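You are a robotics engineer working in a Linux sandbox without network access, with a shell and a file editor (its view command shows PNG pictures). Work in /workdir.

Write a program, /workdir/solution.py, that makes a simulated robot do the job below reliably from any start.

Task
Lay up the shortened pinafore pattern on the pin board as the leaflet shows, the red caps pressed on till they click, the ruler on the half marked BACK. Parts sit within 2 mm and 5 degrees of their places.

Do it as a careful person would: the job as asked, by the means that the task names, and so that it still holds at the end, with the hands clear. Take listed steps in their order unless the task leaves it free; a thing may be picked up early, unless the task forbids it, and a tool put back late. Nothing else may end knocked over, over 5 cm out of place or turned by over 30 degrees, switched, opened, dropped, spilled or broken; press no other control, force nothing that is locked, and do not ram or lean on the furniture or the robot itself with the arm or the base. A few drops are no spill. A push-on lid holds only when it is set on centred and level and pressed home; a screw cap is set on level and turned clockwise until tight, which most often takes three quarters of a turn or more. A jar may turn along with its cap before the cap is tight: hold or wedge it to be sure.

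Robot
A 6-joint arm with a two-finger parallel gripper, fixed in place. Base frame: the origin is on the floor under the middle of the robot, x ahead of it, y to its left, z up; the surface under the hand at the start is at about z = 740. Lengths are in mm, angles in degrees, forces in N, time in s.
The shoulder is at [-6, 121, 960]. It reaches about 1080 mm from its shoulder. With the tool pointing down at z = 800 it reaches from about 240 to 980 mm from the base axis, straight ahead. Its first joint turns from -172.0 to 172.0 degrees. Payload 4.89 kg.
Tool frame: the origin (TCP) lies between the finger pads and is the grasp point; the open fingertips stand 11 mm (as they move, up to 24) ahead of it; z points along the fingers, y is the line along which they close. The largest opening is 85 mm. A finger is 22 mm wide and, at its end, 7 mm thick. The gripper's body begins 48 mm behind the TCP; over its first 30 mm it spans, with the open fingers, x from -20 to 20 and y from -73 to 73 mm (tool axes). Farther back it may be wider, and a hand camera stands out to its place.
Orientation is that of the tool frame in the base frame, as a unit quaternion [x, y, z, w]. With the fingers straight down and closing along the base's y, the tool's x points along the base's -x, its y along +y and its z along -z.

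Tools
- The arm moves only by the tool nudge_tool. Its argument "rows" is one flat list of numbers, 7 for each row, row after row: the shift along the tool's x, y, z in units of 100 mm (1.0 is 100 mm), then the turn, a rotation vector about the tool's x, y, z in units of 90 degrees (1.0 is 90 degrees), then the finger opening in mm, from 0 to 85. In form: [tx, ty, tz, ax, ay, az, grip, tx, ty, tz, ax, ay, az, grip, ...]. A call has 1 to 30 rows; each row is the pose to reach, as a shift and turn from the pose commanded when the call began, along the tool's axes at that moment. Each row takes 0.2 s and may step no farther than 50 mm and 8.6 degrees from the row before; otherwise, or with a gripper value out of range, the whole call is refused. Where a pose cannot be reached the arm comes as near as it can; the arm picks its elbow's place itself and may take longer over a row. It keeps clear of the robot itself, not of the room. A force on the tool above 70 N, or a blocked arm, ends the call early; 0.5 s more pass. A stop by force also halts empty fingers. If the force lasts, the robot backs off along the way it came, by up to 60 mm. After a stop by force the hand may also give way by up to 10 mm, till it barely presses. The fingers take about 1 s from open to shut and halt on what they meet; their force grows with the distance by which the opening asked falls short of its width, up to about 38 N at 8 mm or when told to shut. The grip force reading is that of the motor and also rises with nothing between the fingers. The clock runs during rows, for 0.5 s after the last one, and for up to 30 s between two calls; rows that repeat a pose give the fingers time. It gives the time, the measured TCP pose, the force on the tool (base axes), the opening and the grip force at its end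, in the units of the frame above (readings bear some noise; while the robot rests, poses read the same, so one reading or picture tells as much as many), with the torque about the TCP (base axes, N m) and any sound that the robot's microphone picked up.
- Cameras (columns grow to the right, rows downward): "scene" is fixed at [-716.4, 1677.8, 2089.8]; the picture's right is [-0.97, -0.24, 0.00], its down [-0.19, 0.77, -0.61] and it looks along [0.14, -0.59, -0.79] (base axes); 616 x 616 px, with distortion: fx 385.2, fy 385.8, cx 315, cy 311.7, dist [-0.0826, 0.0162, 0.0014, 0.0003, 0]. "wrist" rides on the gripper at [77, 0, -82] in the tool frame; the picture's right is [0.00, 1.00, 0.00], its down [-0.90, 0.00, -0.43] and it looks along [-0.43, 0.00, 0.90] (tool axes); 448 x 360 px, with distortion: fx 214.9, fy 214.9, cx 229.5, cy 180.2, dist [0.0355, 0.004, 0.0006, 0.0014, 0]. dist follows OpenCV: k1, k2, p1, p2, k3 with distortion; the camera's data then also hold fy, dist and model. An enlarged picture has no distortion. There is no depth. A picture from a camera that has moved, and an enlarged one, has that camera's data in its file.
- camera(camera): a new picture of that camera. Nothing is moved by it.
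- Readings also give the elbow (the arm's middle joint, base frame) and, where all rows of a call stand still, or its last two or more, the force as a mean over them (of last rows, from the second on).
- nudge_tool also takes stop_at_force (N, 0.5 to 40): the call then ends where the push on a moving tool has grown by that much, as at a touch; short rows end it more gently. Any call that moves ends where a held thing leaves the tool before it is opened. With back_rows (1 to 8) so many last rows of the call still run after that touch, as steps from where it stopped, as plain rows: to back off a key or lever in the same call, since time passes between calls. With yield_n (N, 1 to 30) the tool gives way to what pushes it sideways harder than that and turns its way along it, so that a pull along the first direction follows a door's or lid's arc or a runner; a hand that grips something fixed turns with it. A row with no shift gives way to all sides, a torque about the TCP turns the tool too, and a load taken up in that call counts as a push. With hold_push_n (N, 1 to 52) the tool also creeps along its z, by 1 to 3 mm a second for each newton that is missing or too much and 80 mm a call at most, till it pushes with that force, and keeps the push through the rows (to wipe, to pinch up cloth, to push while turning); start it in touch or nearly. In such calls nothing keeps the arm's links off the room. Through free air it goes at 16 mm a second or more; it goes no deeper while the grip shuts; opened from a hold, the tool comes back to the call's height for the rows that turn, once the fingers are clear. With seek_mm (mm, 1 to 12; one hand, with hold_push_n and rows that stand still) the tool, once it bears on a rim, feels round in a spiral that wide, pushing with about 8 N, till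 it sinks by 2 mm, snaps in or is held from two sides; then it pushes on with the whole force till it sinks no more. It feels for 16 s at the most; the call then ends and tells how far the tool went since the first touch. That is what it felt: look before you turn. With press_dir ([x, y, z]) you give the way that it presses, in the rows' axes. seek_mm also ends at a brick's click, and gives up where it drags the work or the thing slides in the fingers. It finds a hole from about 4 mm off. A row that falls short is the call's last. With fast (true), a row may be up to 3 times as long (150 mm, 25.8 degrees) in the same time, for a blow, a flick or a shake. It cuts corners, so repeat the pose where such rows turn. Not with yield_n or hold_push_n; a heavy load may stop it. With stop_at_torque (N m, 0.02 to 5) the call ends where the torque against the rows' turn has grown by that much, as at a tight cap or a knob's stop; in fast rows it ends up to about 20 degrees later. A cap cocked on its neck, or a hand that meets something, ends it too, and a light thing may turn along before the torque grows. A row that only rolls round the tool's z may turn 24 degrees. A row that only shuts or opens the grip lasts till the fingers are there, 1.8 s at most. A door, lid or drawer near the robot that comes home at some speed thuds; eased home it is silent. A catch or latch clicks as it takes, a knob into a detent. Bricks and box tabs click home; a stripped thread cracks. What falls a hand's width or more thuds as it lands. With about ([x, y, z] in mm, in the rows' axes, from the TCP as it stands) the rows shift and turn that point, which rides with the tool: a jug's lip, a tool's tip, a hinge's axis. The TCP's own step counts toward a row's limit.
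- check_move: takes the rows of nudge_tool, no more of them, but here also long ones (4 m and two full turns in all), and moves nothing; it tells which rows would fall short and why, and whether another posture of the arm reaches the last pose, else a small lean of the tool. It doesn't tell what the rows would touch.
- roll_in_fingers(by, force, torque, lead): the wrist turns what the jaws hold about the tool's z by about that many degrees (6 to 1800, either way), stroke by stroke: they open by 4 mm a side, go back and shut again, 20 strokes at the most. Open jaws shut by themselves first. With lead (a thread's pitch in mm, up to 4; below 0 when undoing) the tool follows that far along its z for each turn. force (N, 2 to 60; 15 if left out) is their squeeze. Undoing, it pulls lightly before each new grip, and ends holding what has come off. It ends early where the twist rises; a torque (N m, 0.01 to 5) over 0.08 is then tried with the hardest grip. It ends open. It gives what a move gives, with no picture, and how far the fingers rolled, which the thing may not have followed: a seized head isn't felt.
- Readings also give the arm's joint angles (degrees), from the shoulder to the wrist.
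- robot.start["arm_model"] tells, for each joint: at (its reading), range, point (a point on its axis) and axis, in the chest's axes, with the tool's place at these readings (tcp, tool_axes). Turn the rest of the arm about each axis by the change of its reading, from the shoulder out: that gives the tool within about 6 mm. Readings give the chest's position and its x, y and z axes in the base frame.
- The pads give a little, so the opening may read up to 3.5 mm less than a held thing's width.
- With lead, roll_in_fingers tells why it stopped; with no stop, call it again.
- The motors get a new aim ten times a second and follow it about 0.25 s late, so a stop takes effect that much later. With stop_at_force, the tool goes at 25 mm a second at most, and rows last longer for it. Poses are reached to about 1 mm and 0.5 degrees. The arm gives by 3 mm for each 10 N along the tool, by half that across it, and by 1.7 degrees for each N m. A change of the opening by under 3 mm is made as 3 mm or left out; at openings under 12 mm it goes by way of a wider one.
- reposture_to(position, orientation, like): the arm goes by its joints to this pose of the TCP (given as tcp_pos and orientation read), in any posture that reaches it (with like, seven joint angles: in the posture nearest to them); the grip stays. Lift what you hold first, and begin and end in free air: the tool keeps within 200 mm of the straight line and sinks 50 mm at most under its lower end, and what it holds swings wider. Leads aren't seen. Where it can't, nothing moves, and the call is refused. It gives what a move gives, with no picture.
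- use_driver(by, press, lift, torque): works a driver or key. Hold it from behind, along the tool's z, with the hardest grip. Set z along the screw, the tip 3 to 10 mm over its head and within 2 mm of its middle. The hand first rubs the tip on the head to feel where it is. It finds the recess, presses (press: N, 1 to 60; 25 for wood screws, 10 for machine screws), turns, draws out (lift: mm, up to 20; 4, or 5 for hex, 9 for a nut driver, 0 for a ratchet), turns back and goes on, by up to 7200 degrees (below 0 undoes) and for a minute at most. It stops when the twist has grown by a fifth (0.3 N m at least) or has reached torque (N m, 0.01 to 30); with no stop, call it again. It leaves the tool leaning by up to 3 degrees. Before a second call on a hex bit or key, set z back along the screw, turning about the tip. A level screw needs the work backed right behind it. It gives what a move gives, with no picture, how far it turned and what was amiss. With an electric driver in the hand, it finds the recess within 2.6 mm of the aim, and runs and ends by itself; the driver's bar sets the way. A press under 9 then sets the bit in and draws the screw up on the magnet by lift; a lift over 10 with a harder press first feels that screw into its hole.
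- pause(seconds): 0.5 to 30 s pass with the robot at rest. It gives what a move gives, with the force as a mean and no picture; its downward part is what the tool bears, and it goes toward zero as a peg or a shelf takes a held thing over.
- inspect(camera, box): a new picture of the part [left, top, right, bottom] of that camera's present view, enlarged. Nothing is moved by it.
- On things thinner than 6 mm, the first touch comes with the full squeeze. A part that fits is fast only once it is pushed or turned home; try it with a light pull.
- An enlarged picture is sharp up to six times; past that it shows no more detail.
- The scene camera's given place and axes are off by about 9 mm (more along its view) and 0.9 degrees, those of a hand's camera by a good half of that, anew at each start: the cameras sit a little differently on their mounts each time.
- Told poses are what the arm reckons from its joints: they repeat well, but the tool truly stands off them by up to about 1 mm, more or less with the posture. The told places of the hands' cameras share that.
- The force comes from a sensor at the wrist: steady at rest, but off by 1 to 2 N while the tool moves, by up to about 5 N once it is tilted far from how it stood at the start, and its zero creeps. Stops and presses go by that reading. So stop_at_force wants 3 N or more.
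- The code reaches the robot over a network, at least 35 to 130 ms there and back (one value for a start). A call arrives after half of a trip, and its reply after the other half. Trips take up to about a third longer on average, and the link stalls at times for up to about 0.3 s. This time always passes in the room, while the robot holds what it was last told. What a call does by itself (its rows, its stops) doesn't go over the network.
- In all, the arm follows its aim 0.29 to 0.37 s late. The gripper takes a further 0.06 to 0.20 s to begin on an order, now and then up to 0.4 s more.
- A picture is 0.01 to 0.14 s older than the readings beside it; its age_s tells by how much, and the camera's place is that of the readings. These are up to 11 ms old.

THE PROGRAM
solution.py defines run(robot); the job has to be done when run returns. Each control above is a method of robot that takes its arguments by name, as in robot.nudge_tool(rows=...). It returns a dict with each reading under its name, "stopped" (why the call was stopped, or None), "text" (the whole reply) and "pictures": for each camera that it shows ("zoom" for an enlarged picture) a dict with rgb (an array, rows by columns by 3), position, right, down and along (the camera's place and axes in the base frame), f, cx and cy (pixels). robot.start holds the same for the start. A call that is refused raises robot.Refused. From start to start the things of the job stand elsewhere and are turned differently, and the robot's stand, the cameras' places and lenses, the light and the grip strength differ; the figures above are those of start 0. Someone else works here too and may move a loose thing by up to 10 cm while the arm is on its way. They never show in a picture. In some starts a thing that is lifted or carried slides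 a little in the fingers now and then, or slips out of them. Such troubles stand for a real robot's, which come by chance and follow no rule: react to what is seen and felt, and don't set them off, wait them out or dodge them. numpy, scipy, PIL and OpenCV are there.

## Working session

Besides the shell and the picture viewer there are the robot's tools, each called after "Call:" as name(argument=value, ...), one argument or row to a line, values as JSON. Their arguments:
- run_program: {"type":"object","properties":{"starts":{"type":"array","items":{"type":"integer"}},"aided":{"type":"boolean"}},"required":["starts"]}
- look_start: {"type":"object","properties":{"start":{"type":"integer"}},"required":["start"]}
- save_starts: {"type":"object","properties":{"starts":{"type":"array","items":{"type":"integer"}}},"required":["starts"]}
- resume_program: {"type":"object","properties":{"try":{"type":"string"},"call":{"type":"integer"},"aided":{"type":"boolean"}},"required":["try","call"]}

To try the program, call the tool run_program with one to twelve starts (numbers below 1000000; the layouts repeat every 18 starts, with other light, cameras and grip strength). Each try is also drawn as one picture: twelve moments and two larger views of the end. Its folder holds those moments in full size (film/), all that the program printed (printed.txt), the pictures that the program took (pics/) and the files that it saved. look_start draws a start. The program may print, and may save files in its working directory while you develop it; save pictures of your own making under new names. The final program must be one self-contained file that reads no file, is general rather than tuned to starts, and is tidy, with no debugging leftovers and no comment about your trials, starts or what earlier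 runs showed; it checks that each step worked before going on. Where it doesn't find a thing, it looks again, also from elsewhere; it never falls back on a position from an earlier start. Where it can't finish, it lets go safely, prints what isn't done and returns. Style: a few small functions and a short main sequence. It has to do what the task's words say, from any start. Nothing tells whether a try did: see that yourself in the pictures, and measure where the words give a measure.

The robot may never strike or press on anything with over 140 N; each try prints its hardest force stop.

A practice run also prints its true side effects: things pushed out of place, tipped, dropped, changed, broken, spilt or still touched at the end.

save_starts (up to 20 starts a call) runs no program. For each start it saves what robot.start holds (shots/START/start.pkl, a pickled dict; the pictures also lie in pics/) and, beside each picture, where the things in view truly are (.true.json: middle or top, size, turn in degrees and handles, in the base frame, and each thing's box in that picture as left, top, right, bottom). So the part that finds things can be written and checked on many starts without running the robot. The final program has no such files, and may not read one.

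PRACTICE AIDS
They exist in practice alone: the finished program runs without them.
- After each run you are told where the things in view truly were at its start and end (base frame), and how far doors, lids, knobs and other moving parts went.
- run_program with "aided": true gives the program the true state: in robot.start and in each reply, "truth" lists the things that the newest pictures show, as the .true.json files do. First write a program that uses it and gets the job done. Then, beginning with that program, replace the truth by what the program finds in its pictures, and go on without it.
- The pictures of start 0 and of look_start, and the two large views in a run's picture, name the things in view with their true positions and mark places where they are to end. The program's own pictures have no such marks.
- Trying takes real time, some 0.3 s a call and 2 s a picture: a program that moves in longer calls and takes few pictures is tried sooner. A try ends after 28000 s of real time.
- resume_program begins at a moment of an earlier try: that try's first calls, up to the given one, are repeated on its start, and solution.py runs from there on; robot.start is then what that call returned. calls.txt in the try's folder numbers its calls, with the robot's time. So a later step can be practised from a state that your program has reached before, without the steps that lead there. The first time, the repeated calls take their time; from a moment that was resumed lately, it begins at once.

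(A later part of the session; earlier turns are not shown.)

Call:
run_program(
  starts=[144,145,146,147,149,151,153,156,157,158,159,160],
  aided=false,
)

```text
start 144: the program ran to its end; ended at 934 s after 619 calls; force stops 0; side effects: none; picture: runs/026_start144/film.png
truly, at the start (base frame, mm): pin board middle [613.0, 175.0, 767.0], turned -4.0 degrees; back bodice template middle [711.0, -22.0, 760.0], turned -94.0 degrees; back skirt template middle [425.0, -125.0, 756.0], turned 178.0 degrees; back side strip middle [703.0, -96.0, 760.0], turned -112.0 degrees; joining bar middle [386.0, 4.0, 744.0], turned -52.0 degrees; front bodice template middle [711.0, 442.0, 760.0], turned -86.0 degrees; front skirt template middle [492.0, 491.0, 760.0], turned 90.0 degrees; front side strip middle [767.0, 593.0, 760.0], turned 152.0 degrees; joining bar middle [384.0, 637.0, 744.0], turned -170.0 degrees; seam ruler middle [608.0, -202.0, 755.0], turned -90.0 degrees; press cap middle [515.0, -4.0, 758.0], turned -113.0 degrees; press cap middle [566.0, -53.0, 758.0], turned -173.0 degrees; pattern work board middle [635.0, 210.0, 744.0], turned -90.0 degrees; pattern leaflet middle [912.0, 232.0, 873.0], turned -90.0 degrees
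truly, at the end (base frame, mm): pin board middle [613.0, 175.0, 767.0], turned -4.0 degrees; back bodice template middle [658.0, 220.0, 774.0], turned -4.0 degrees; back skirt template middle [669.0, 110.0, 774.0], turned -5.0 degrees; back side strip middle [714.0, 155.0, 774.0], turned -4.0 degrees; joining bar middle [631.0, 155.0, 770.0], turned -4.0 degrees; front bodice template middle [576.0, 226.0, 774.0], turned -4.0 degrees; front skirt template middle [548.0, 118.0, 774.0], turned -4.0 degrees; front side strip middle [511.0, 171.0, 774.0], turned -5.0 degrees; joining bar middle [592.0, 159.0, 770.0], turned 176.0 degrees; seam ruler middle [690.0, 150.0, 777.0], turned 17.0 degrees; press cap middle [593.0, 177.0, 784.0], turned -82.0 degrees; press cap middle [633.0, 173.0, 783.0], turned -146.0 degrees; press cap middle [630.0, 138.0, 783.0], turned -113.0 degrees; pattern work board middle [635.0, 210.0, 744.0], turned -90.0 degrees; pattern leaflet middle [912.0, 232.0, 873.0], turned -90.0 degrees
The pattern is laid up.

start 145: the program ran to its end; ended at 1155 s after 784 calls; force stops 0; side effects: none; picture: runs/026_start145/film.png
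truly, at the start (base frame, mm): pin board middle [695.0, 310.0, 767.0], turned -90.0 degrees; back bodice template middle [761.0, 78.0, 760.0], turned -94.0 degrees; back skirt template middle [462.0, -124.0, 751.0], turned 135.0 degrees; back side strip middle [753.0, 4.0, 760.0], turned -112.0 degrees; joining bar middle [527.0, 70.0, 753.0], turned 160.0 degrees; front bodice template middle [761.0, 542.0, 760.0], turned -86.0 degrees; front skirt template middle [541.0, 552.0, 760.0], turned -2.0 degrees; front side strip middle [765.0, 686.0, 760.0], turned 22.0 degrees; joining bar middle [610.0, 722.0, 750.0], turned -134.0 degrees; seam ruler middle [755.0, -58.0, 760.0], turned -90.0 degrees; press cap middle [620.0, -99.0, 748.0], turned -173.0 degrees; press cap middle [512.0, 11.0, 749.0], turned 113.0 degrees; press cap middle [605.0, 670.0, 758.0], turned 20.0 degrees; press cap middle [670.0, 725.0, 749.0], turned -14.0 degrees
truly, at the end (base frame, mm): pin board middle [695.0, 310.0, 767.0], turned -90.0 degrees; back bodice template middle [744.0, 270.0, 774.0], turned -90.0 degrees; back skirt template middle [634.0, 249.0, 774.0], turned -90.0 degrees; back side strip middle [683.0, 208.0, 774.0], turned -90.0 degrees; joining bar middle [677.0, 329.0, 770.0], turned -90.0 degrees; front bodice template middle [744.0, 351.0, 774.0], turned -90.0 degrees; front skirt template middle [634.0, 371.0, 774.0], turned -90.0 degrees; front side strip middle [682.0, 411.0, 774.0], turned -90.0 degrees; joining bar middle [678.0, 290.0, 770.0], turned -90.0 degrees; seam ruler middle [676.0, 232.0, 777.0], turned -68.0 degrees; press cap middle [659.0, 330.0, 784.0], turned -76.0 degrees; press cap middle [695.0, 290.0, 783.0], turned 139.0 degrees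; press cap middle [695.0, 330.0, 783.0], turned -14.0 degrees; press cap middle [659.0, 290.0, 783.0], turned 85.0 degrees; pattern work board middle [685.0, 310.0, 744.0], turned -90.0 degrees; pattern leaflet middle [965.0, 310.0, 873.0], turned -90.0 degrees
Trying again: the front bodice cap is no longer where it was.
Trying again: the back bodice cap slipped out of the fingers.
The pattern is laid up.

start 146: the program ran to its end; ended at 1067 s after 700 calls; force stops 0; side effects: none; picture: runs/026_start146/film.png
truly, at the start (base frame, mm): pin board middle [751.0, 260.0, 767.0], turned 84.0 degrees; back bodice template middle [861.0, 28.0, 760.0], turned -94.0 degrees; back skirt template middle [687.0, -32.0, 760.0], turned 165.0 degrees; back side strip middle [853.0, -45.0, 760.0], turned -112.0 degrees; joining bar middle [699.0, -212.0, 744.0], turned 144.0 degrees; front bodice template middle [861.0, 493.0, 760.0], turned -86.0 degrees; front skirt template middle [702.0, 507.0, 760.0], turned -93.0 degrees; front side strip middle [853.0, 566.0, 760.0], turned -68.0 degrees; joining bar middle [547.0, 575.0, 744.0], turned 155.0 degrees; seam ruler middle [855.0, -108.0, 760.0], turned -90.0 degrees; press cap middle [578.0, -68.0, 749.0], turned -131.0 degrees; press cap middle [505.0, 35.0, 749.0], turned -51.0 degrees; pattern work board middle [785.0, 260.0, 744.0], turned -90.0 degrees
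truly, at the end (base frame, mm): pin board middle [751.0, 260.0, 767.0], turned 84.0 degrees; back bodice template middle [707.0, 306.0, 774.0], turned 83.0 degrees; back skirt template middle [818.0, 314.0, 774.0], turned 84.0 degrees; back side strip middle [774.0, 360.0, 774.0], turned 84.0 degrees; joining bar middle [766.0, 238.0, 770.0], turned -97.0 degrees; front bodice template middle [698.0, 225.0, 774.0], turned 84.0 degrees; front skirt template middle [805.0, 194.0, 774.0], turned 84.0 degrees; front side strip middle [751.0, 158.0, 774.0], turned 84.0 degrees; joining bar middle [771.0, 278.0, 770.0], turned 84.0 degrees; seam ruler middle [778.0, 336.0, 777.0], turned -74.0 degrees; press cap middle [753.0, 280.0, 783.0], turned -97.0 degrees; press cap middle [784.0, 236.0, 784.0], turned -25.0 degrees; press cap middle [749.0, 240.0, 783.0], turned 164.0 degrees; press cap middle [789.0, 276.0, 783.0], turned 134.0 degrees; pattern work board middle [785.0, 260.0, 744.0], turned -90.0 degrees; pattern leaflet middle [1065.0, 260.0, 873.0], turned -90.0 degrees
Trying again: the back skirt is no longer where it was.
The pattern is laid up.

start 147: the program ran to its end; ended at 1003 s after 649 calls; force stops 0; side effects: none; picture: runs/026_start147/film.png
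truly, at the start (base frame, mm): pin board middle [695.0, 210.0, 767.0], turned -90.0 degrees; back bodice template middle [761.0, -22.0, 760.0], turned -94.0 degrees; back skirt template middle [579.0, -25.0, 760.0], turned 96.0 degrees; back side strip middle [753.0, -96.0, 760.0], turned -112.0 degrees; front bodice template middle [761.0, 442.0, 760.0], turned -86.0 degrees; front skirt template middle [501.0, 466.0, 757.0], turned -88.0 degrees; front side strip middle [821.0, 592.0, 760.0], turned 171.0 degrees; joining bar middle [523.0, 567.0, 753.0], turned -72.0 degrees; seam ruler middle [755.0, -158.0, 760.0], turned -90.0 degrees; press cap middle [384.0, 0.0, 749.0], turned 174.0 degrees; press cap middle [589.0, 470.0, 758.0], turned 34.0 degrees; press cap middle [625.0, 395.0, 758.0], turned 124.0 degrees; pattern work board middle [685.0, 210.0, 744.0], turned -90.0 degrees
truly, at the end (base frame, mm): pin board middle [695.0, 210.0, 767.0], turned -90.0 degrees; back bodice template middle [744.0, 169.0, 774.0], turned -90.0 degrees; back skirt template middle [634.0, 149.0, 774.0], turned -90.0 degrees; back side strip middle [683.0, 108.0, 774.0], turned -90.0 degrees; joining bar middle [677.0, 230.0, 770.0], turned -90.0 degrees; front bodice template middle [744.0, 251.0, 774.0], turned -90.0 degrees; front skirt template middle [634.0, 271.0, 774.0], turned -90.0 degrees; front side strip middle [683.0, 312.0, 774.0], turned -90.0 degrees; joining bar middle [677.0, 190.0, 770.0], turned -90.0 degrees; seam ruler middle [676.0, 132.0, 777.0], turned -68.0 degrees; press cap middle [659.0, 230.0, 784.0], turned -5.0 degrees; press cap middle [695.0, 230.0, 783.0], turned -147.0 degrees; press cap middle [695.0, 190.0, 783.0], turned -3.0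 degrees; press cap middle [659.0, 190.0, 784.0], turned 51.0 degrees; pattern work board middle [685.0, 210.0, 744.0], turned -90.0 degrees; pattern leaflet middle [967.0, 170.0, 873.0], turned -90.0 degrees
Trying again: the front side strip slipped out of the fingers.
The pattern is laid up.

start 149: the program ran to its end; ended at 1143 s after 763 calls; force stops 0; side effects: none; picture: runs/026_start149/film.png
truly, at the start (base frame, mm): pin board middle [745.0, 310.0, 767.0], turned -90.0 degrees; back bodice template middle [811.0, 78.0, 760.0], turned -94.0 degrees; back skirt template middle [481.0, 85.0, 751.0], turned -87.0 degrees; back side strip middle [803.0, 5.0, 760.0], turned -112.0 degrees; joining bar middle [660.0, 48.0, 753.0], turned -172.0 degrees; front bodice template middle [811.0, 543.0, 760.0], turned -86.0 degrees; front skirt template middle [652.0, 557.0, 760.0], turned -93.0 degrees; front side strip middle [850.0, 690.0, 760.0], turned 127.0 degrees; joining bar middle [570.0, 721.0, 749.0], turned -97.0 degrees; seam ruler middle [805.0, -58.0, 760.0], turned -90.0 degrees; press cap middle [674.0, -108.0, 748.0], turned -14.0 degrees; press cap middle [628.0, -104.0, 748.0], turned 179.0 degrees; press cap middle [594.0, 653.0, 758.0], turned 19.0 degrees; press cap middle [714.0, 724.0, 749.0], turned -26.0 degrees
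truly, at the end (base frame, mm): pin board middle [745.0, 310.0, 767.0], turned -90.0 degrees; back bodice template middle [794.0, 269.0, 774.0], turned -90.0 degrees; back skirt template middle [684.0, 249.0, 774.0], turned -90.0 degrees; back side strip middle [733.0, 208.0, 774.0], turned -90.0 degrees; joining bar middle [727.0, 330.0, 770.0], turned -89.0 degrees; front bodice template middle [794.0, 351.0, 774.0], turned -90.0 degrees; front skirt template middle [684.0, 371.0, 774.0], turned -90.0 degrees; front side strip middle [733.0, 412.0, 774.0], turned -90.0 degrees; joining bar middle [727.0, 290.0, 770.0], turned -90.0 degrees; seam ruler middle [725.0, 231.0, 777.0], turned -67.0 degrees; press cap middle [709.0, 330.0, 783.0], turned -38.0 degrees; press cap middle [745.0, 330.0, 784.0], turned -139.0 degrees; press cap middle [709.0, 290.0, 783.0], turned -5.0 degrees; press cap middle [745.0, 290.0, 783.0], turned -124.0 degrees; pattern work board middle [735.0, 310.0, 744.0], turned -90.0 degrees; pattern leaflet middle [1008.0, 317.0, 873.0], turned -90.0 degrees
Trying again: the front bodice cap is no longer where it was.
The pattern is laid up.

start 151: the program ran to its end; ended at 911 s after 628 calls; force stops 0; side effects: none; picture: runs/026_start151/film.png
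truly, at the start (base frame, mm): pin board middle [695.0, 310.0, 767.0], turned -90.0 degrees; back bodice template middle [761.0, 78.0, 760.0], turned -94.0 degrees; back skirt template middle [582.0, -184.0, 751.0], turned 171.0 degrees; back side strip middle [753.0, 5.0, 760.0], turned -112.0 degrees; joining bar middle [464.0, -38.0, 744.0], turned 24.0 degrees; front bodice template middle [761.0, 543.0, 760.0], turned -86.0 degrees; front skirt template middle [504.0, 695.0, 757.0], turned -64.0 degrees; front side strip middle [753.0, 616.0, 760.0], turned -68.0 degrees; joining bar middle [451.0, 535.0, 744.0], turned 21.0 degrees; seam ruler middle [755.0, -58.0, 760.0], turned -90.0 degrees; press cap middle [594.0, -23.0, 758.0], turned 100.0 degrees; press cap middle [570.0, 96.0, 758.0], turned 127.0 degrees
truly, at the end (base frame, mm): pin board middle [695.0, 310.0, 767.0], turned -90.0 degrees; back bodice template middle [744.0, 270.0, 774.0], turned -90.0 degrees; back skirt template middle [634.0, 250.0, 774.0], turned -90.0 degrees; back side strip middle [683.0, 208.0, 774.0], turned -90.0 degrees; joining bar middle [677.0, 330.0, 770.0], turned 90.0 degrees; front bodice template middle [744.0, 351.0, 774.0], turned -90.0 degrees; front skirt template middle [635.0, 371.0, 774.0], turned -90.0 degrees; front side strip middle [683.0, 411.0, 774.0], turned -90.0 degrees; joining bar middle [677.0, 290.0, 770.0], turned -90.0 degrees; seam ruler middle [675.0, 232.0, 777.0], turned -68.0 degrees; press cap middle [695.0, 290.0, 783.0], turned 127.0 degrees; press cap middle [659.0, 330.0, 783.0], turned 141.0 degrees; press cap middle [695.0, 330.0, 783.0], turned -125.0 degrees; press cap middle [659.0, 290.0, 783.0], turned -37.0 degrees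; pattern work board middle [685.0, 310.0, 744.0], turned -90.0 degrees; pattern leaflet middle [965.0, 310.0, 873.0], turned -90.0 degrees
The pattern is laid up.

start 153: the program ran to its end; ended at 858 s after 580 calls; force stops 0; side effects: none; picture: runs/026_start153/film.png
truly, at the start (base frame, mm): pin board middle [695.0, 260.0, 767.0], turned -90.0 degrees; back bodice template middle [761.0, 28.0, 760.0], turned -94.0 degrees; back skirt template middle [569.0, -5.0, 760.0], turned -80.0 degrees; back side strip middle [753.0, -46.0, 760.0], turned -112.0 degrees; front bodice template middle [761.0, 492.0, 760.0], turned -86.0 degrees; front skirt template middle [603.0, 507.0, 760.0], turned -93.0 degrees; front side strip middle [753.0, 565.0, 760.0], turned -68.0 degrees; joining bar middle [506.0, 516.0, 749.0], turned 96.0 degrees; seam ruler middle [756.0, -148.0, 758.0], turned 83.0 degrees; press cap middle [461.0, 54.0, 749.0], turned 128.0 degrees; press cap middle [580.0, -136.0, 758.0], turned -162.0 degrees; press cap middle [397.0, 595.0, 749.0], turned 57.0 degrees
truly, at the end (base frame, mm): pin board middle [695.0, 260.0, 767.0], turned -90.0 degrees; back bodice template middle [744.0, 219.0, 774.0], turned -90.0 degrees; back skirt template middle [634.0, 199.0, 774.0], turned -90.0 degrees; back side strip middle [683.0, 158.0, 774.0], turned -90.0 degrees; joining bar middle [677.0, 279.0, 770.0], turned -90.0 degrees; front bodice template middle [744.0, 301.0, 774.0], turned -90.0 degrees; front skirt template middle [634.0, 320.0, 774.0], turned -90.0 degrees; front side strip middle [683.0, 362.0, 774.0], turned -90.0 degrees; joining bar middle [677.0, 240.0, 770.0], turned 90.0 degrees; seam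 ruler middle [676.0, 181.0, 777.0], turned 112.0 degrees; press cap middle [659.0, 280.0, 783.0], turned 162.0 degrees; press cap middle [695.0, 240.0, 783.0], turned -115.0 degrees; press cap middle [695.0, 280.0, 783.0], turned 18.0 degrees; press cap middle [659.0, 240.0, 783.0], turned -172.0 degrees; pattern work board middle [685.0, 260.0, 744.0], turned -90.0 degrees; pattern leaflet middle [960.0, 245.0, 873.0], turned -90.0 degrees
The pattern is laid up.

start 156: the program ran to its end; ended at 899 s after 602 calls; force stops 0; side effects: none; picture: runs/026_start156/film.png
truly, at the start (base frame, mm): pin board middle [645.0, 410.0, 767.0], turned -90.0 degrees; back bodice template middle [711.0, 178.0, 760.0], turned -94.0 degrees; back skirt template middle [470.0, 181.0, 760.0], turned -175.0 degrees; back side strip middle [703.0, 104.0, 760.0], turned -112.0 degrees; joining bar middle [531.0, -60.0, 744.0], turned 152.0 degrees; front bodice template middle [711.0, 642.0, 760.0], turned -86.0 degrees; front skirt template middle [541.0, 649.0, 760.0], turned -168.0 degrees; front side strip middle [703.0, 715.0, 760.0], turned -68.0 degrees; joining bar middle [395.0, 806.0, 744.0], turned 144.0 degrees; seam ruler middle [705.0, 42.0, 760.0], turned -90.0 degrees; press cap middle [566.0, 157.0, 758.0], turned 172.0 degrees; press cap middle [566.0, 121.0, 758.0], turned -156.0 degrees; pattern work board middle [635.0, 410.0, 744.0], turned -90.0 degrees
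truly, at the end (base frame, mm): pin board middle [645.0, 410.0, 767.0], turned -90.0 degrees; back bodice template middle [694.0, 369.0, 774.0], turned -90.0 degrees; back skirt template middle [584.0, 350.0, 774.0], turned -90.0 degrees; back side strip middle [633.0, 308.0, 774.0], turned -90.0 degrees; joining bar middle [628.0, 390.0, 770.0], turned -90.0 degrees; front bodice template middle [694.0, 450.0, 774.0], turned -90.0 degrees; front skirt template middle [584.0, 470.0, 774.0], turned -90.0 degrees; front side strip middle [633.0, 511.0, 774.0], turned -90.0 degrees; joining bar middle [628.0, 430.0, 770.0], turned 90.0 degrees; seam ruler middle [625.0, 331.0, 777.0], turned -68.0 degrees; press cap middle [645.0, 390.0, 783.0], turned -154.0 degrees; press cap middle [609.0, 430.0, 783.0], turned -121.0 degrees; press cap middle [645.0, 430.0, 783.0], turned 35.0 degrees; press cap middle [609.0, 390.0, 783.0], turned 104.0 degrees; pattern work board middle [635.0, 410.0, 744.0], turned -90.0 degrees; pattern leaflet middle [917.0, 485.0, 873.0], turned -90.0 degrees
The pattern is laid up.

start 157: the program ran to its end; ended at 871 s after 610 calls; force stops 0; side effects: none; picture: runs/026_start157/film.png
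truly, at the start (base frame, mm): pin board middle [645.0, 260.0, 767.0], turned -90.0 degrees; back bodice template middle [711.0, 28.0, 760.0], turned -94.0 degrees; back skirt template middle [439.0, 42.0, 756.0], turned 90.0 degrees; back side strip middle [703.0, -45.0, 760.0], turned -112.0 degrees; joining bar middle [477.0, -120.0, 753.0], turned -112.0 degrees; front bodice template middle [711.0, 493.0, 760.0], turned -86.0 degrees; front skirt template middle [552.0, 507.0, 760.0], turned -93.0 degrees; front side strip middle [725.0, 623.0, 760.0], turned 63.0 degrees; joining bar middle [469.0, 631.0, 751.0], turned 32.0 degrees; seam ruler middle [617.0, -154.0, 751.0], turned 89.0 degrees; press cap middle [391.0, 467.0, 749.0], turned 64.0 degrees; press cap middle [596.0, 643.0, 758.0], turned -118.0 degrees
truly, at the end (base frame, mm): pin board middle [645.0, 260.0, 767.0], turned -90.0 degrees; back bodice template middle [693.0, 220.0, 774.0], turned -90.0 degrees; back skirt template middle [584.0, 199.0, 774.0], turned -90.0 degrees; back side strip middle [632.0, 158.0, 774.0], turned -90.0 degrees; joining bar middle [627.0, 280.0, 770.0], turned 90.0 degrees; front bodice template middle [693.0, 301.0, 774.0], turned -90.0 degrees; front skirt template middle [584.0, 321.0, 774.0], turned -90.0 degrees; front side strip middle [633.0, 361.0, 774.0], turned -90.0 degrees; joining bar middle [627.0, 240.0, 770.0], turned -90.0 degrees; seam ruler middle [626.0, 181.0, 777.0], turned 112.0 degrees; press cap middle [645.0, 280.0, 784.0], turned 39.0 degrees; press cap middle [645.0, 240.0, 783.0], turned 115.0 degrees; press cap middle [609.0, 280.0, 783.0], turned 40.0 degrees; press cap middle [609.0, 240.0, 784.0], turned -147.0 degrees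; pattern work board middle [635.0, 260.0, 744.0], turned -90.0 degrees; pattern leaflet middle [910.0, 240.0, 873.0], turned -90.0 degrees
truly, parts that move: brown carton left bottom flap turns from 90 (shut) to 0 (open) degrees: 0 at the start, 0 to 0 on the way, 0 at the end; brown carton front bottom flap turns from 90 (shut) to 0 (open) degrees: 0 at the start, 0 to 0 on the way, 0 at the end; brown carton back bottom flap turns from 90 (shut) to 0 (open) degrees: 0 at the start, 0 to 0 on the way, 0 at the end
Trying again: the front bodice is no longer where it was.
The pattern is laid up.

start 158: the program ran to its end; ended at 1054 s after 730 calls; force stops 0; side effects: none; picture: runs/026_start158/film.png
truly, at the start (base frame, mm): pin board middle [631.0, 313.0, 767.0], turned -92.0 degrees; back bodice template middle [687.0, 78.0, 760.0], turned -96.0 degrees; back skirt template middle [366.0, 76.0, 751.0], turned -89.0 degrees; back side strip middle [677.0, 5.0, 760.0], turned -114.0 degrees; joining bar middle [485.0, -65.0, 753.0], turned -143.0 degrees; front bodice template middle [706.0, 542.0, 760.0], turned -88.0 degrees; front skirt template middle [453.0, 551.0, 757.0], turned -90.0 degrees; front side strip middle [695.0, 703.0, 760.0], turned 18.0 degrees; joining bar middle [346.0, 598.0, 744.0], turned -32.0 degrees; seam ruler middle [676.0, -58.0, 760.0], turned -92.0 degrees; press cap middle [563.0, -177.0, 749.0], turned -166.0 degrees; press cap middle [447.0, -132.0, 749.0], turned 133.0 degrees; press cap middle [549.0, 728.0, 748.0], turned 171.0 degrees
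truly, at the end (base frame, mm): pin board middle [631.0, 312.0, 767.0], turned -92.0 degrees; back bodice template middle [678.0, 269.0, 774.0], turned -92.0 degrees; back skirt template middle [568.0, 254.0, 774.0], turned -92.0 degrees; back side strip middle [615.0, 211.0, 774.0], turned -92.0 degrees; joining bar middle [615.0, 333.0, 770.0], turned -92.0 degrees; front bodice template middle [682.0, 351.0, 774.0], turned -92.0 degrees; front skirt template middle [574.0, 375.0, 774.0], turned -92.0 degrees; front side strip middle [623.0, 414.0, 774.0], turned -92.0 degrees; joining bar middle [613.0, 293.0, 770.0], turned 87.0 degrees; seam ruler middle [608.0, 234.0, 777.0], turned -71.0 degrees; press cap middle [630.0, 292.0, 783.0], turned -118.0 degrees; press cap middle [632.0, 332.0, 784.0], turned -179.0 degrees; press cap middle [596.0, 334.0, 784.0], turned 88.0 degrees; press cap middle [594.0, 294.0, 783.0], turned 139.0 degrees; pattern work board middle [621.0, 313.0, 744.0], turned -92.0 degrees; pattern leaflet middle [915.0, 310.0, 873.0], turned -90.0 degrees
Trying again: the back side strip is no longer where it was.
The pattern is laid up.

start 159: the program ran to its end; ended at 821 s after 581 calls; force stops 0; side effects: none; picture: runs/026_start159/film.png
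truly, at the start (base frame, mm): pin board middle [645.0, 310.0, 767.0], turned -90.0 degrees; back bodice template middle [711.0, 78.0, 760.0], turned -94.0 degrees; back skirt template middle [469.0, 78.0, 760.0], turned -161.0 degrees; back side strip middle [703.0, 4.0, 760.0], turned -112.0 degrees; front bodice template middle [711.0, 542.0, 760.0], turned -86.0 degrees; front skirt template middle [553.0, 557.0, 760.0], turned -93.0 degrees; front side strip middle [745.0, 680.0, 760.0], turned -136.0 degrees; joining bar middle [415.0, 521.0, 744.0], turned 92.0 degrees; seam ruler middle [705.0, -58.0, 760.0], turned -90.0 degrees; press cap middle [378.0, 64.0, 749.0], turned 95.0 degrees; press cap middle [480.0, 723.0, 749.0], turned 52.0 degrees; pattern work board middle [635.0, 310.0, 744.0], turned -90.0 degrees
truly, at the end (base frame, mm): pin board middle [645.0, 310.0, 767.0], turned -90.0 degrees; back bodice template middle [694.0, 269.0, 774.0], turned -90.0 degrees; back skirt template middle [584.0, 249.0, 774.0], turned -90.0 degrees; back side strip middle [632.0, 208.0, 774.0], turned -90.0 degrees; joining bar middle [628.0, 330.0, 770.0], turned 90.0 degrees; front bodice template middle [694.0, 351.0, 774.0], turned -90.0 degrees; front skirt template middle [584.0, 370.0, 774.0], turned -90.0 degrees; front side strip middle [633.0, 412.0, 774.0], turned -90.0 degrees; joining bar middle [627.0, 290.0, 770.0], turned 90.0 degrees; seam ruler middle [626.0, 231.0, 777.0], turned -68.0 degrees; press cap middle [645.0, 330.0, 783.0], turned -118.0 degrees; press cap middle [609.0, 330.0, 783.0], turned 118.0 degrees; press cap middle [645.0, 290.0, 784.0], turned -34.0 degrees; press cap middle [609.0, 290.0, 784.0], turned 25.0 degrees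; pattern work board middle [635.0, 310.0, 744.0], turned -90.0 degrees; pattern leaflet middle [914.0, 309.0, 873.0], turned -90.0 degrees
The pattern is laid up.

start 160: the program ran to its end; ended at 998 s after 650 calls; force stops 0; side effects: none; picture: runs/026_start160/film.png
truly, at the start (base frame, mm): pin board middle [645.0, 410.0, 767.0], turned -90.0 degrees; back bodice template middle [711.0, 178.0, 760.0], turned -94.0 degrees; back skirt template middle [553.0, 163.0, 760.0], turned -87.0 degrees; back side strip middle [703.0, 105.0, 760.0], turned -112.0 degrees; joining bar middle [525.0, -76.0, 744.0], turned -75.0 degrees; front bodice template middle [710.0, 643.0, 760.0], turned -86.0 degrees; front skirt template middle [552.0, 657.0, 760.0], turned -93.0 degrees; front side strip middle [703.0, 716.0, 760.0], turned -68.0 degrees; joining bar middle [325.0, 698.0, 744.0], turned -172.0 degrees; seam ruler middle [705.0, 42.0, 760.0], turned -90.0 degrees; press cap middle [336.0, 202.0, 749.0], turned -21.0 degrees; press cap middle [448.0, 45.0, 749.0], turned -17.0 degrees
truly, at the end (base frame, mm): pin board middle [645.0, 410.0, 767.0], turned -90.0 degrees; back bodice template middle [694.0, 370.0, 774.0], turned -90.0 degrees; back skirt template middle [584.0, 349.0, 774.0], turned -90.0 degrees; back side strip middle [632.0, 308.0, 774.0], turned -90.0 degrees; joining bar middle [627.0, 430.0, 770.0], turned -90.0 degrees; front bodice template middle [693.0, 451.0, 774.0], turned -90.0 degrees; front skirt template middle [584.0, 471.0, 774.0], turned -90.0 degrees; front side strip middle [633.0, 512.0, 774.0], turned -90.0 degrees; joining bar middle [627.0, 390.0, 770.0], turned -90.0 degrees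; seam ruler middle [626.0, 331.0, 777.0], turned -68.0 degrees; press cap middle [645.0, 430.0, 783.0], turned -1.0 degrees; press cap middle [609.0, 430.0, 783.0], turned -32.0 degrees; press cap middle [645.0, 390.0, 783.0], turned -160.0 degrees; press cap middle [609.0, 390.0, 783.0], turned 154.0 degrees; pattern work board middle [635.0, 410.0, 744.0], turned -90.0 degrees; pattern leaflet middle [915.0, 410.0, 873.0], turned -90.0 degrees
The pattern is laid up.
```

```bash
cd /workdir && ls runs | tail -20 && cat dev/build.sh && ls runs/026_start144
```

```text
025_start134
025_start135
025_start136
025_start137
025_start138
025_start140
025_start142
025_start143
026_start144
026_start145
026_start146
026_start147
026_start149
026_start151
026_start153
026_start156
026_start157
026_start158
026_start159
026_start160
#!/bin/bash
# usage: build.sh [appendix ...]
cd /workdir; cat src/[a-y]_*.py "$@" > solution.py
calls.txt
film
film.png
pics
printed.txt
solution.py
trace.pkl
trace.txt
```

View /workdir/runs/026_start144/film.png

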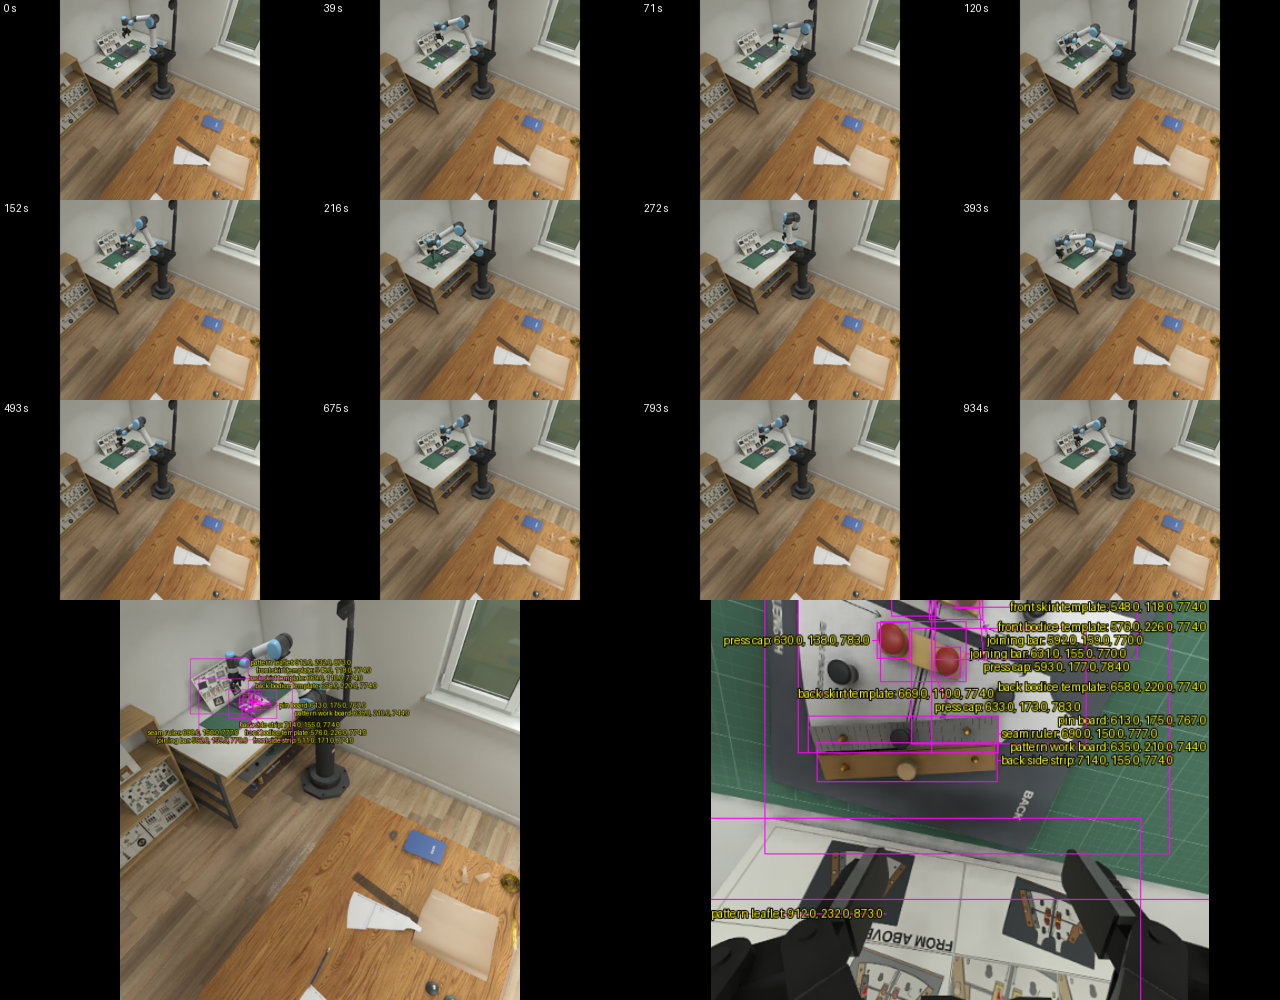

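```bash
cd /workdir && tail -30 runs/026_start144/trace.txt; cat runs/026_start144/printed.txt; ls runs/026_start144/film
```

```text
[564]    board#69 share 0.88 [613.86 174.81 750.15  -4.28]
[565]    settle d [ 0.33 -0.2   0.35] [ 0.05  0.14 -0.2 ]
[566]    feel 5: short 0.4 d [0.33 0.   0.25] [ 0.05  0.14 -0.2 ] F [0.8 0.  0.4]
[567]    feel 5: short 2.3 d [0.63 0.   2.25] [ 0.05  0.14 -0.2 ] F [0.1 0.  5.2]
[568]    grip 28.0 -> 27.5 F [0.9 0.1 0.5]
[576]    board#70 share 0.98 [613.57 174.97 750.09  -4.35]
[576]    fit#71 back skirt cap views [119, 120] share 0.90 at [631.3  137.06 775.44] tilt 0.5 vs start [ 0.55 -0.06  0.86 -0.42 -0.28 -1.45]
[576]   in place back skirt cap True [ 0.55 -0.06  0.86 -0.42 -0.28 -1.45]
[576]   press False
[578]    settle d [ 0.14 -0.06  0.51] [ 0.34  0.04 -0.07]
[579]    feel 30: short 2.2 d [ 0.24 -0.56  2.11] [ 0.34  0.04 -0.07] F [-0.3 -0.2  4.6]
[580]    reply:  | heard: snap
[580]    feel 30: short 4.4 d [ 0.34 -0.56  4.31] [ 0.34  0.04 -0.07] F [-3.6  0.2 10.6]
[581] == seam ruler
[588]    fit#72 seam ruler views [121, 122] share 0.88 at [ 608.27 -197.06  745.49] tilt 30.8 vs start [  0.7   -0.21   0.78  11.62 -28.48   0.62]
[588]   pick seam ruler at [ 608.3 -197.1  745.5] tilt 31 lean 0 w 15/27 tooltilt 31 j6 42 st 540 -> [691. 149. 767.]
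[592]    settle d [-0.48  0.47  0.24] [ 0.06  0.05 -0.09]
[595]    feel 5: short 0.7 d [-0.48  0.15 -0.52] [ 0.06  0.05 -0.09] F [0.  0.4 0.3]
[596]    grip 7 -> 14.7 F [0.2 0.  0.4]
[597]    feel 6: short 0.5 d [-0.48 -0.05  0.08] [ 0.06  0.05 -0.09] F [-0.2  0.4  0. ]
[601]    settle d [0.01 0.32 0.2 ] [-0.02  0.17 -0.14]
[603]    fit#73 seam ruler views [124] share 0.98 at [690.76 148.48 809.53] tilt 0.5 vs start [ 0.17 -0.99  0.35  0.12  0.31 -0.03]
[605]    board#74 share 0.90 [613.46 175.31 749.66  -4.37]
[607]    settle d [0.08 0.44 0.47] [-0.04 -0.02 -0.17]
[608]    feel 5: short 0.6 d [-0.12 -0.46  0.37] [-0.04 -0.02 -0.15] F [0.6 0.5 0. ]
[609]    feel 5: short 2.2 d [-0.12 -0.26  2.17] [-0.04 -0.02 -0.17] F [1.4 0.3 0.8]
[610]    grip 27 -> 27.2 F [1.  0.2 0.5]
[618]    board#75 share 0.82 [613.02 175.11 749.93  -4.38]
[618]    fit#76 seam ruler views [126, 127] share 0.91 at [690.39 149.   767.06] tilt 0.4 vs start [ 0.13 -0.25  0.64 -0.21  0.29 -0.21]
[618]   in place seam ruler True [ 0.13 -0.25  0.64 -0.21  0.29 -0.21]
The pattern is laid up.
00_0s.png
01_39s.png
02_71s.png
03_120s.png
04_152s.png
05_216s.png
06_272s.png
07_393s.png
08_493s.png
09_675s.png
10_793s.png
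11_934s.png
```

```bash
cd /workdir && grep -n "heard\|== " runs/026_start144/trace.txt; for r in runs/026_*; do echo $r $(grep -c "heard: snap" $r/trace.txt); done; ls runs/026_start144/pics | tail -8
```

```text
3:[75] == front bodice
20:[108] == back bodice
37:[143] == front skirt
54:[179] == back skirt
91:[254] == front side strip
111:[297] == back side strip
128:[333] == front joining bar
145:[371] == back joining bar
165:[412] == front bodice cap
178:[440]    reply:  | heard: snap
185:[453] == front skirt cap
205:[494]    reply:  | heard: snap
207:[495] == back bodice cap
227:[538]    reply:  | heard: snap
229:[539] == back skirt cap
249:[580]    reply:  | heard: snap
251:[581] == seam ruler
runs/026_start144 4
runs/026_start145 4
runs/026_start146 4
runs/026_start147 4
runs/026_start149 4
runs/026_start151 4
runs/026_start153 4
runs/026_start156 4
runs/026_start157 4
runs/026_start158 4
runs/026_start159 4
runs/026_start160 4
654_zoom.json
654_zoom.png
656_zoom.json
656_zoom.png
666_zoom.json
666_zoom.png
669_zoom.json
669_zoom.png
```

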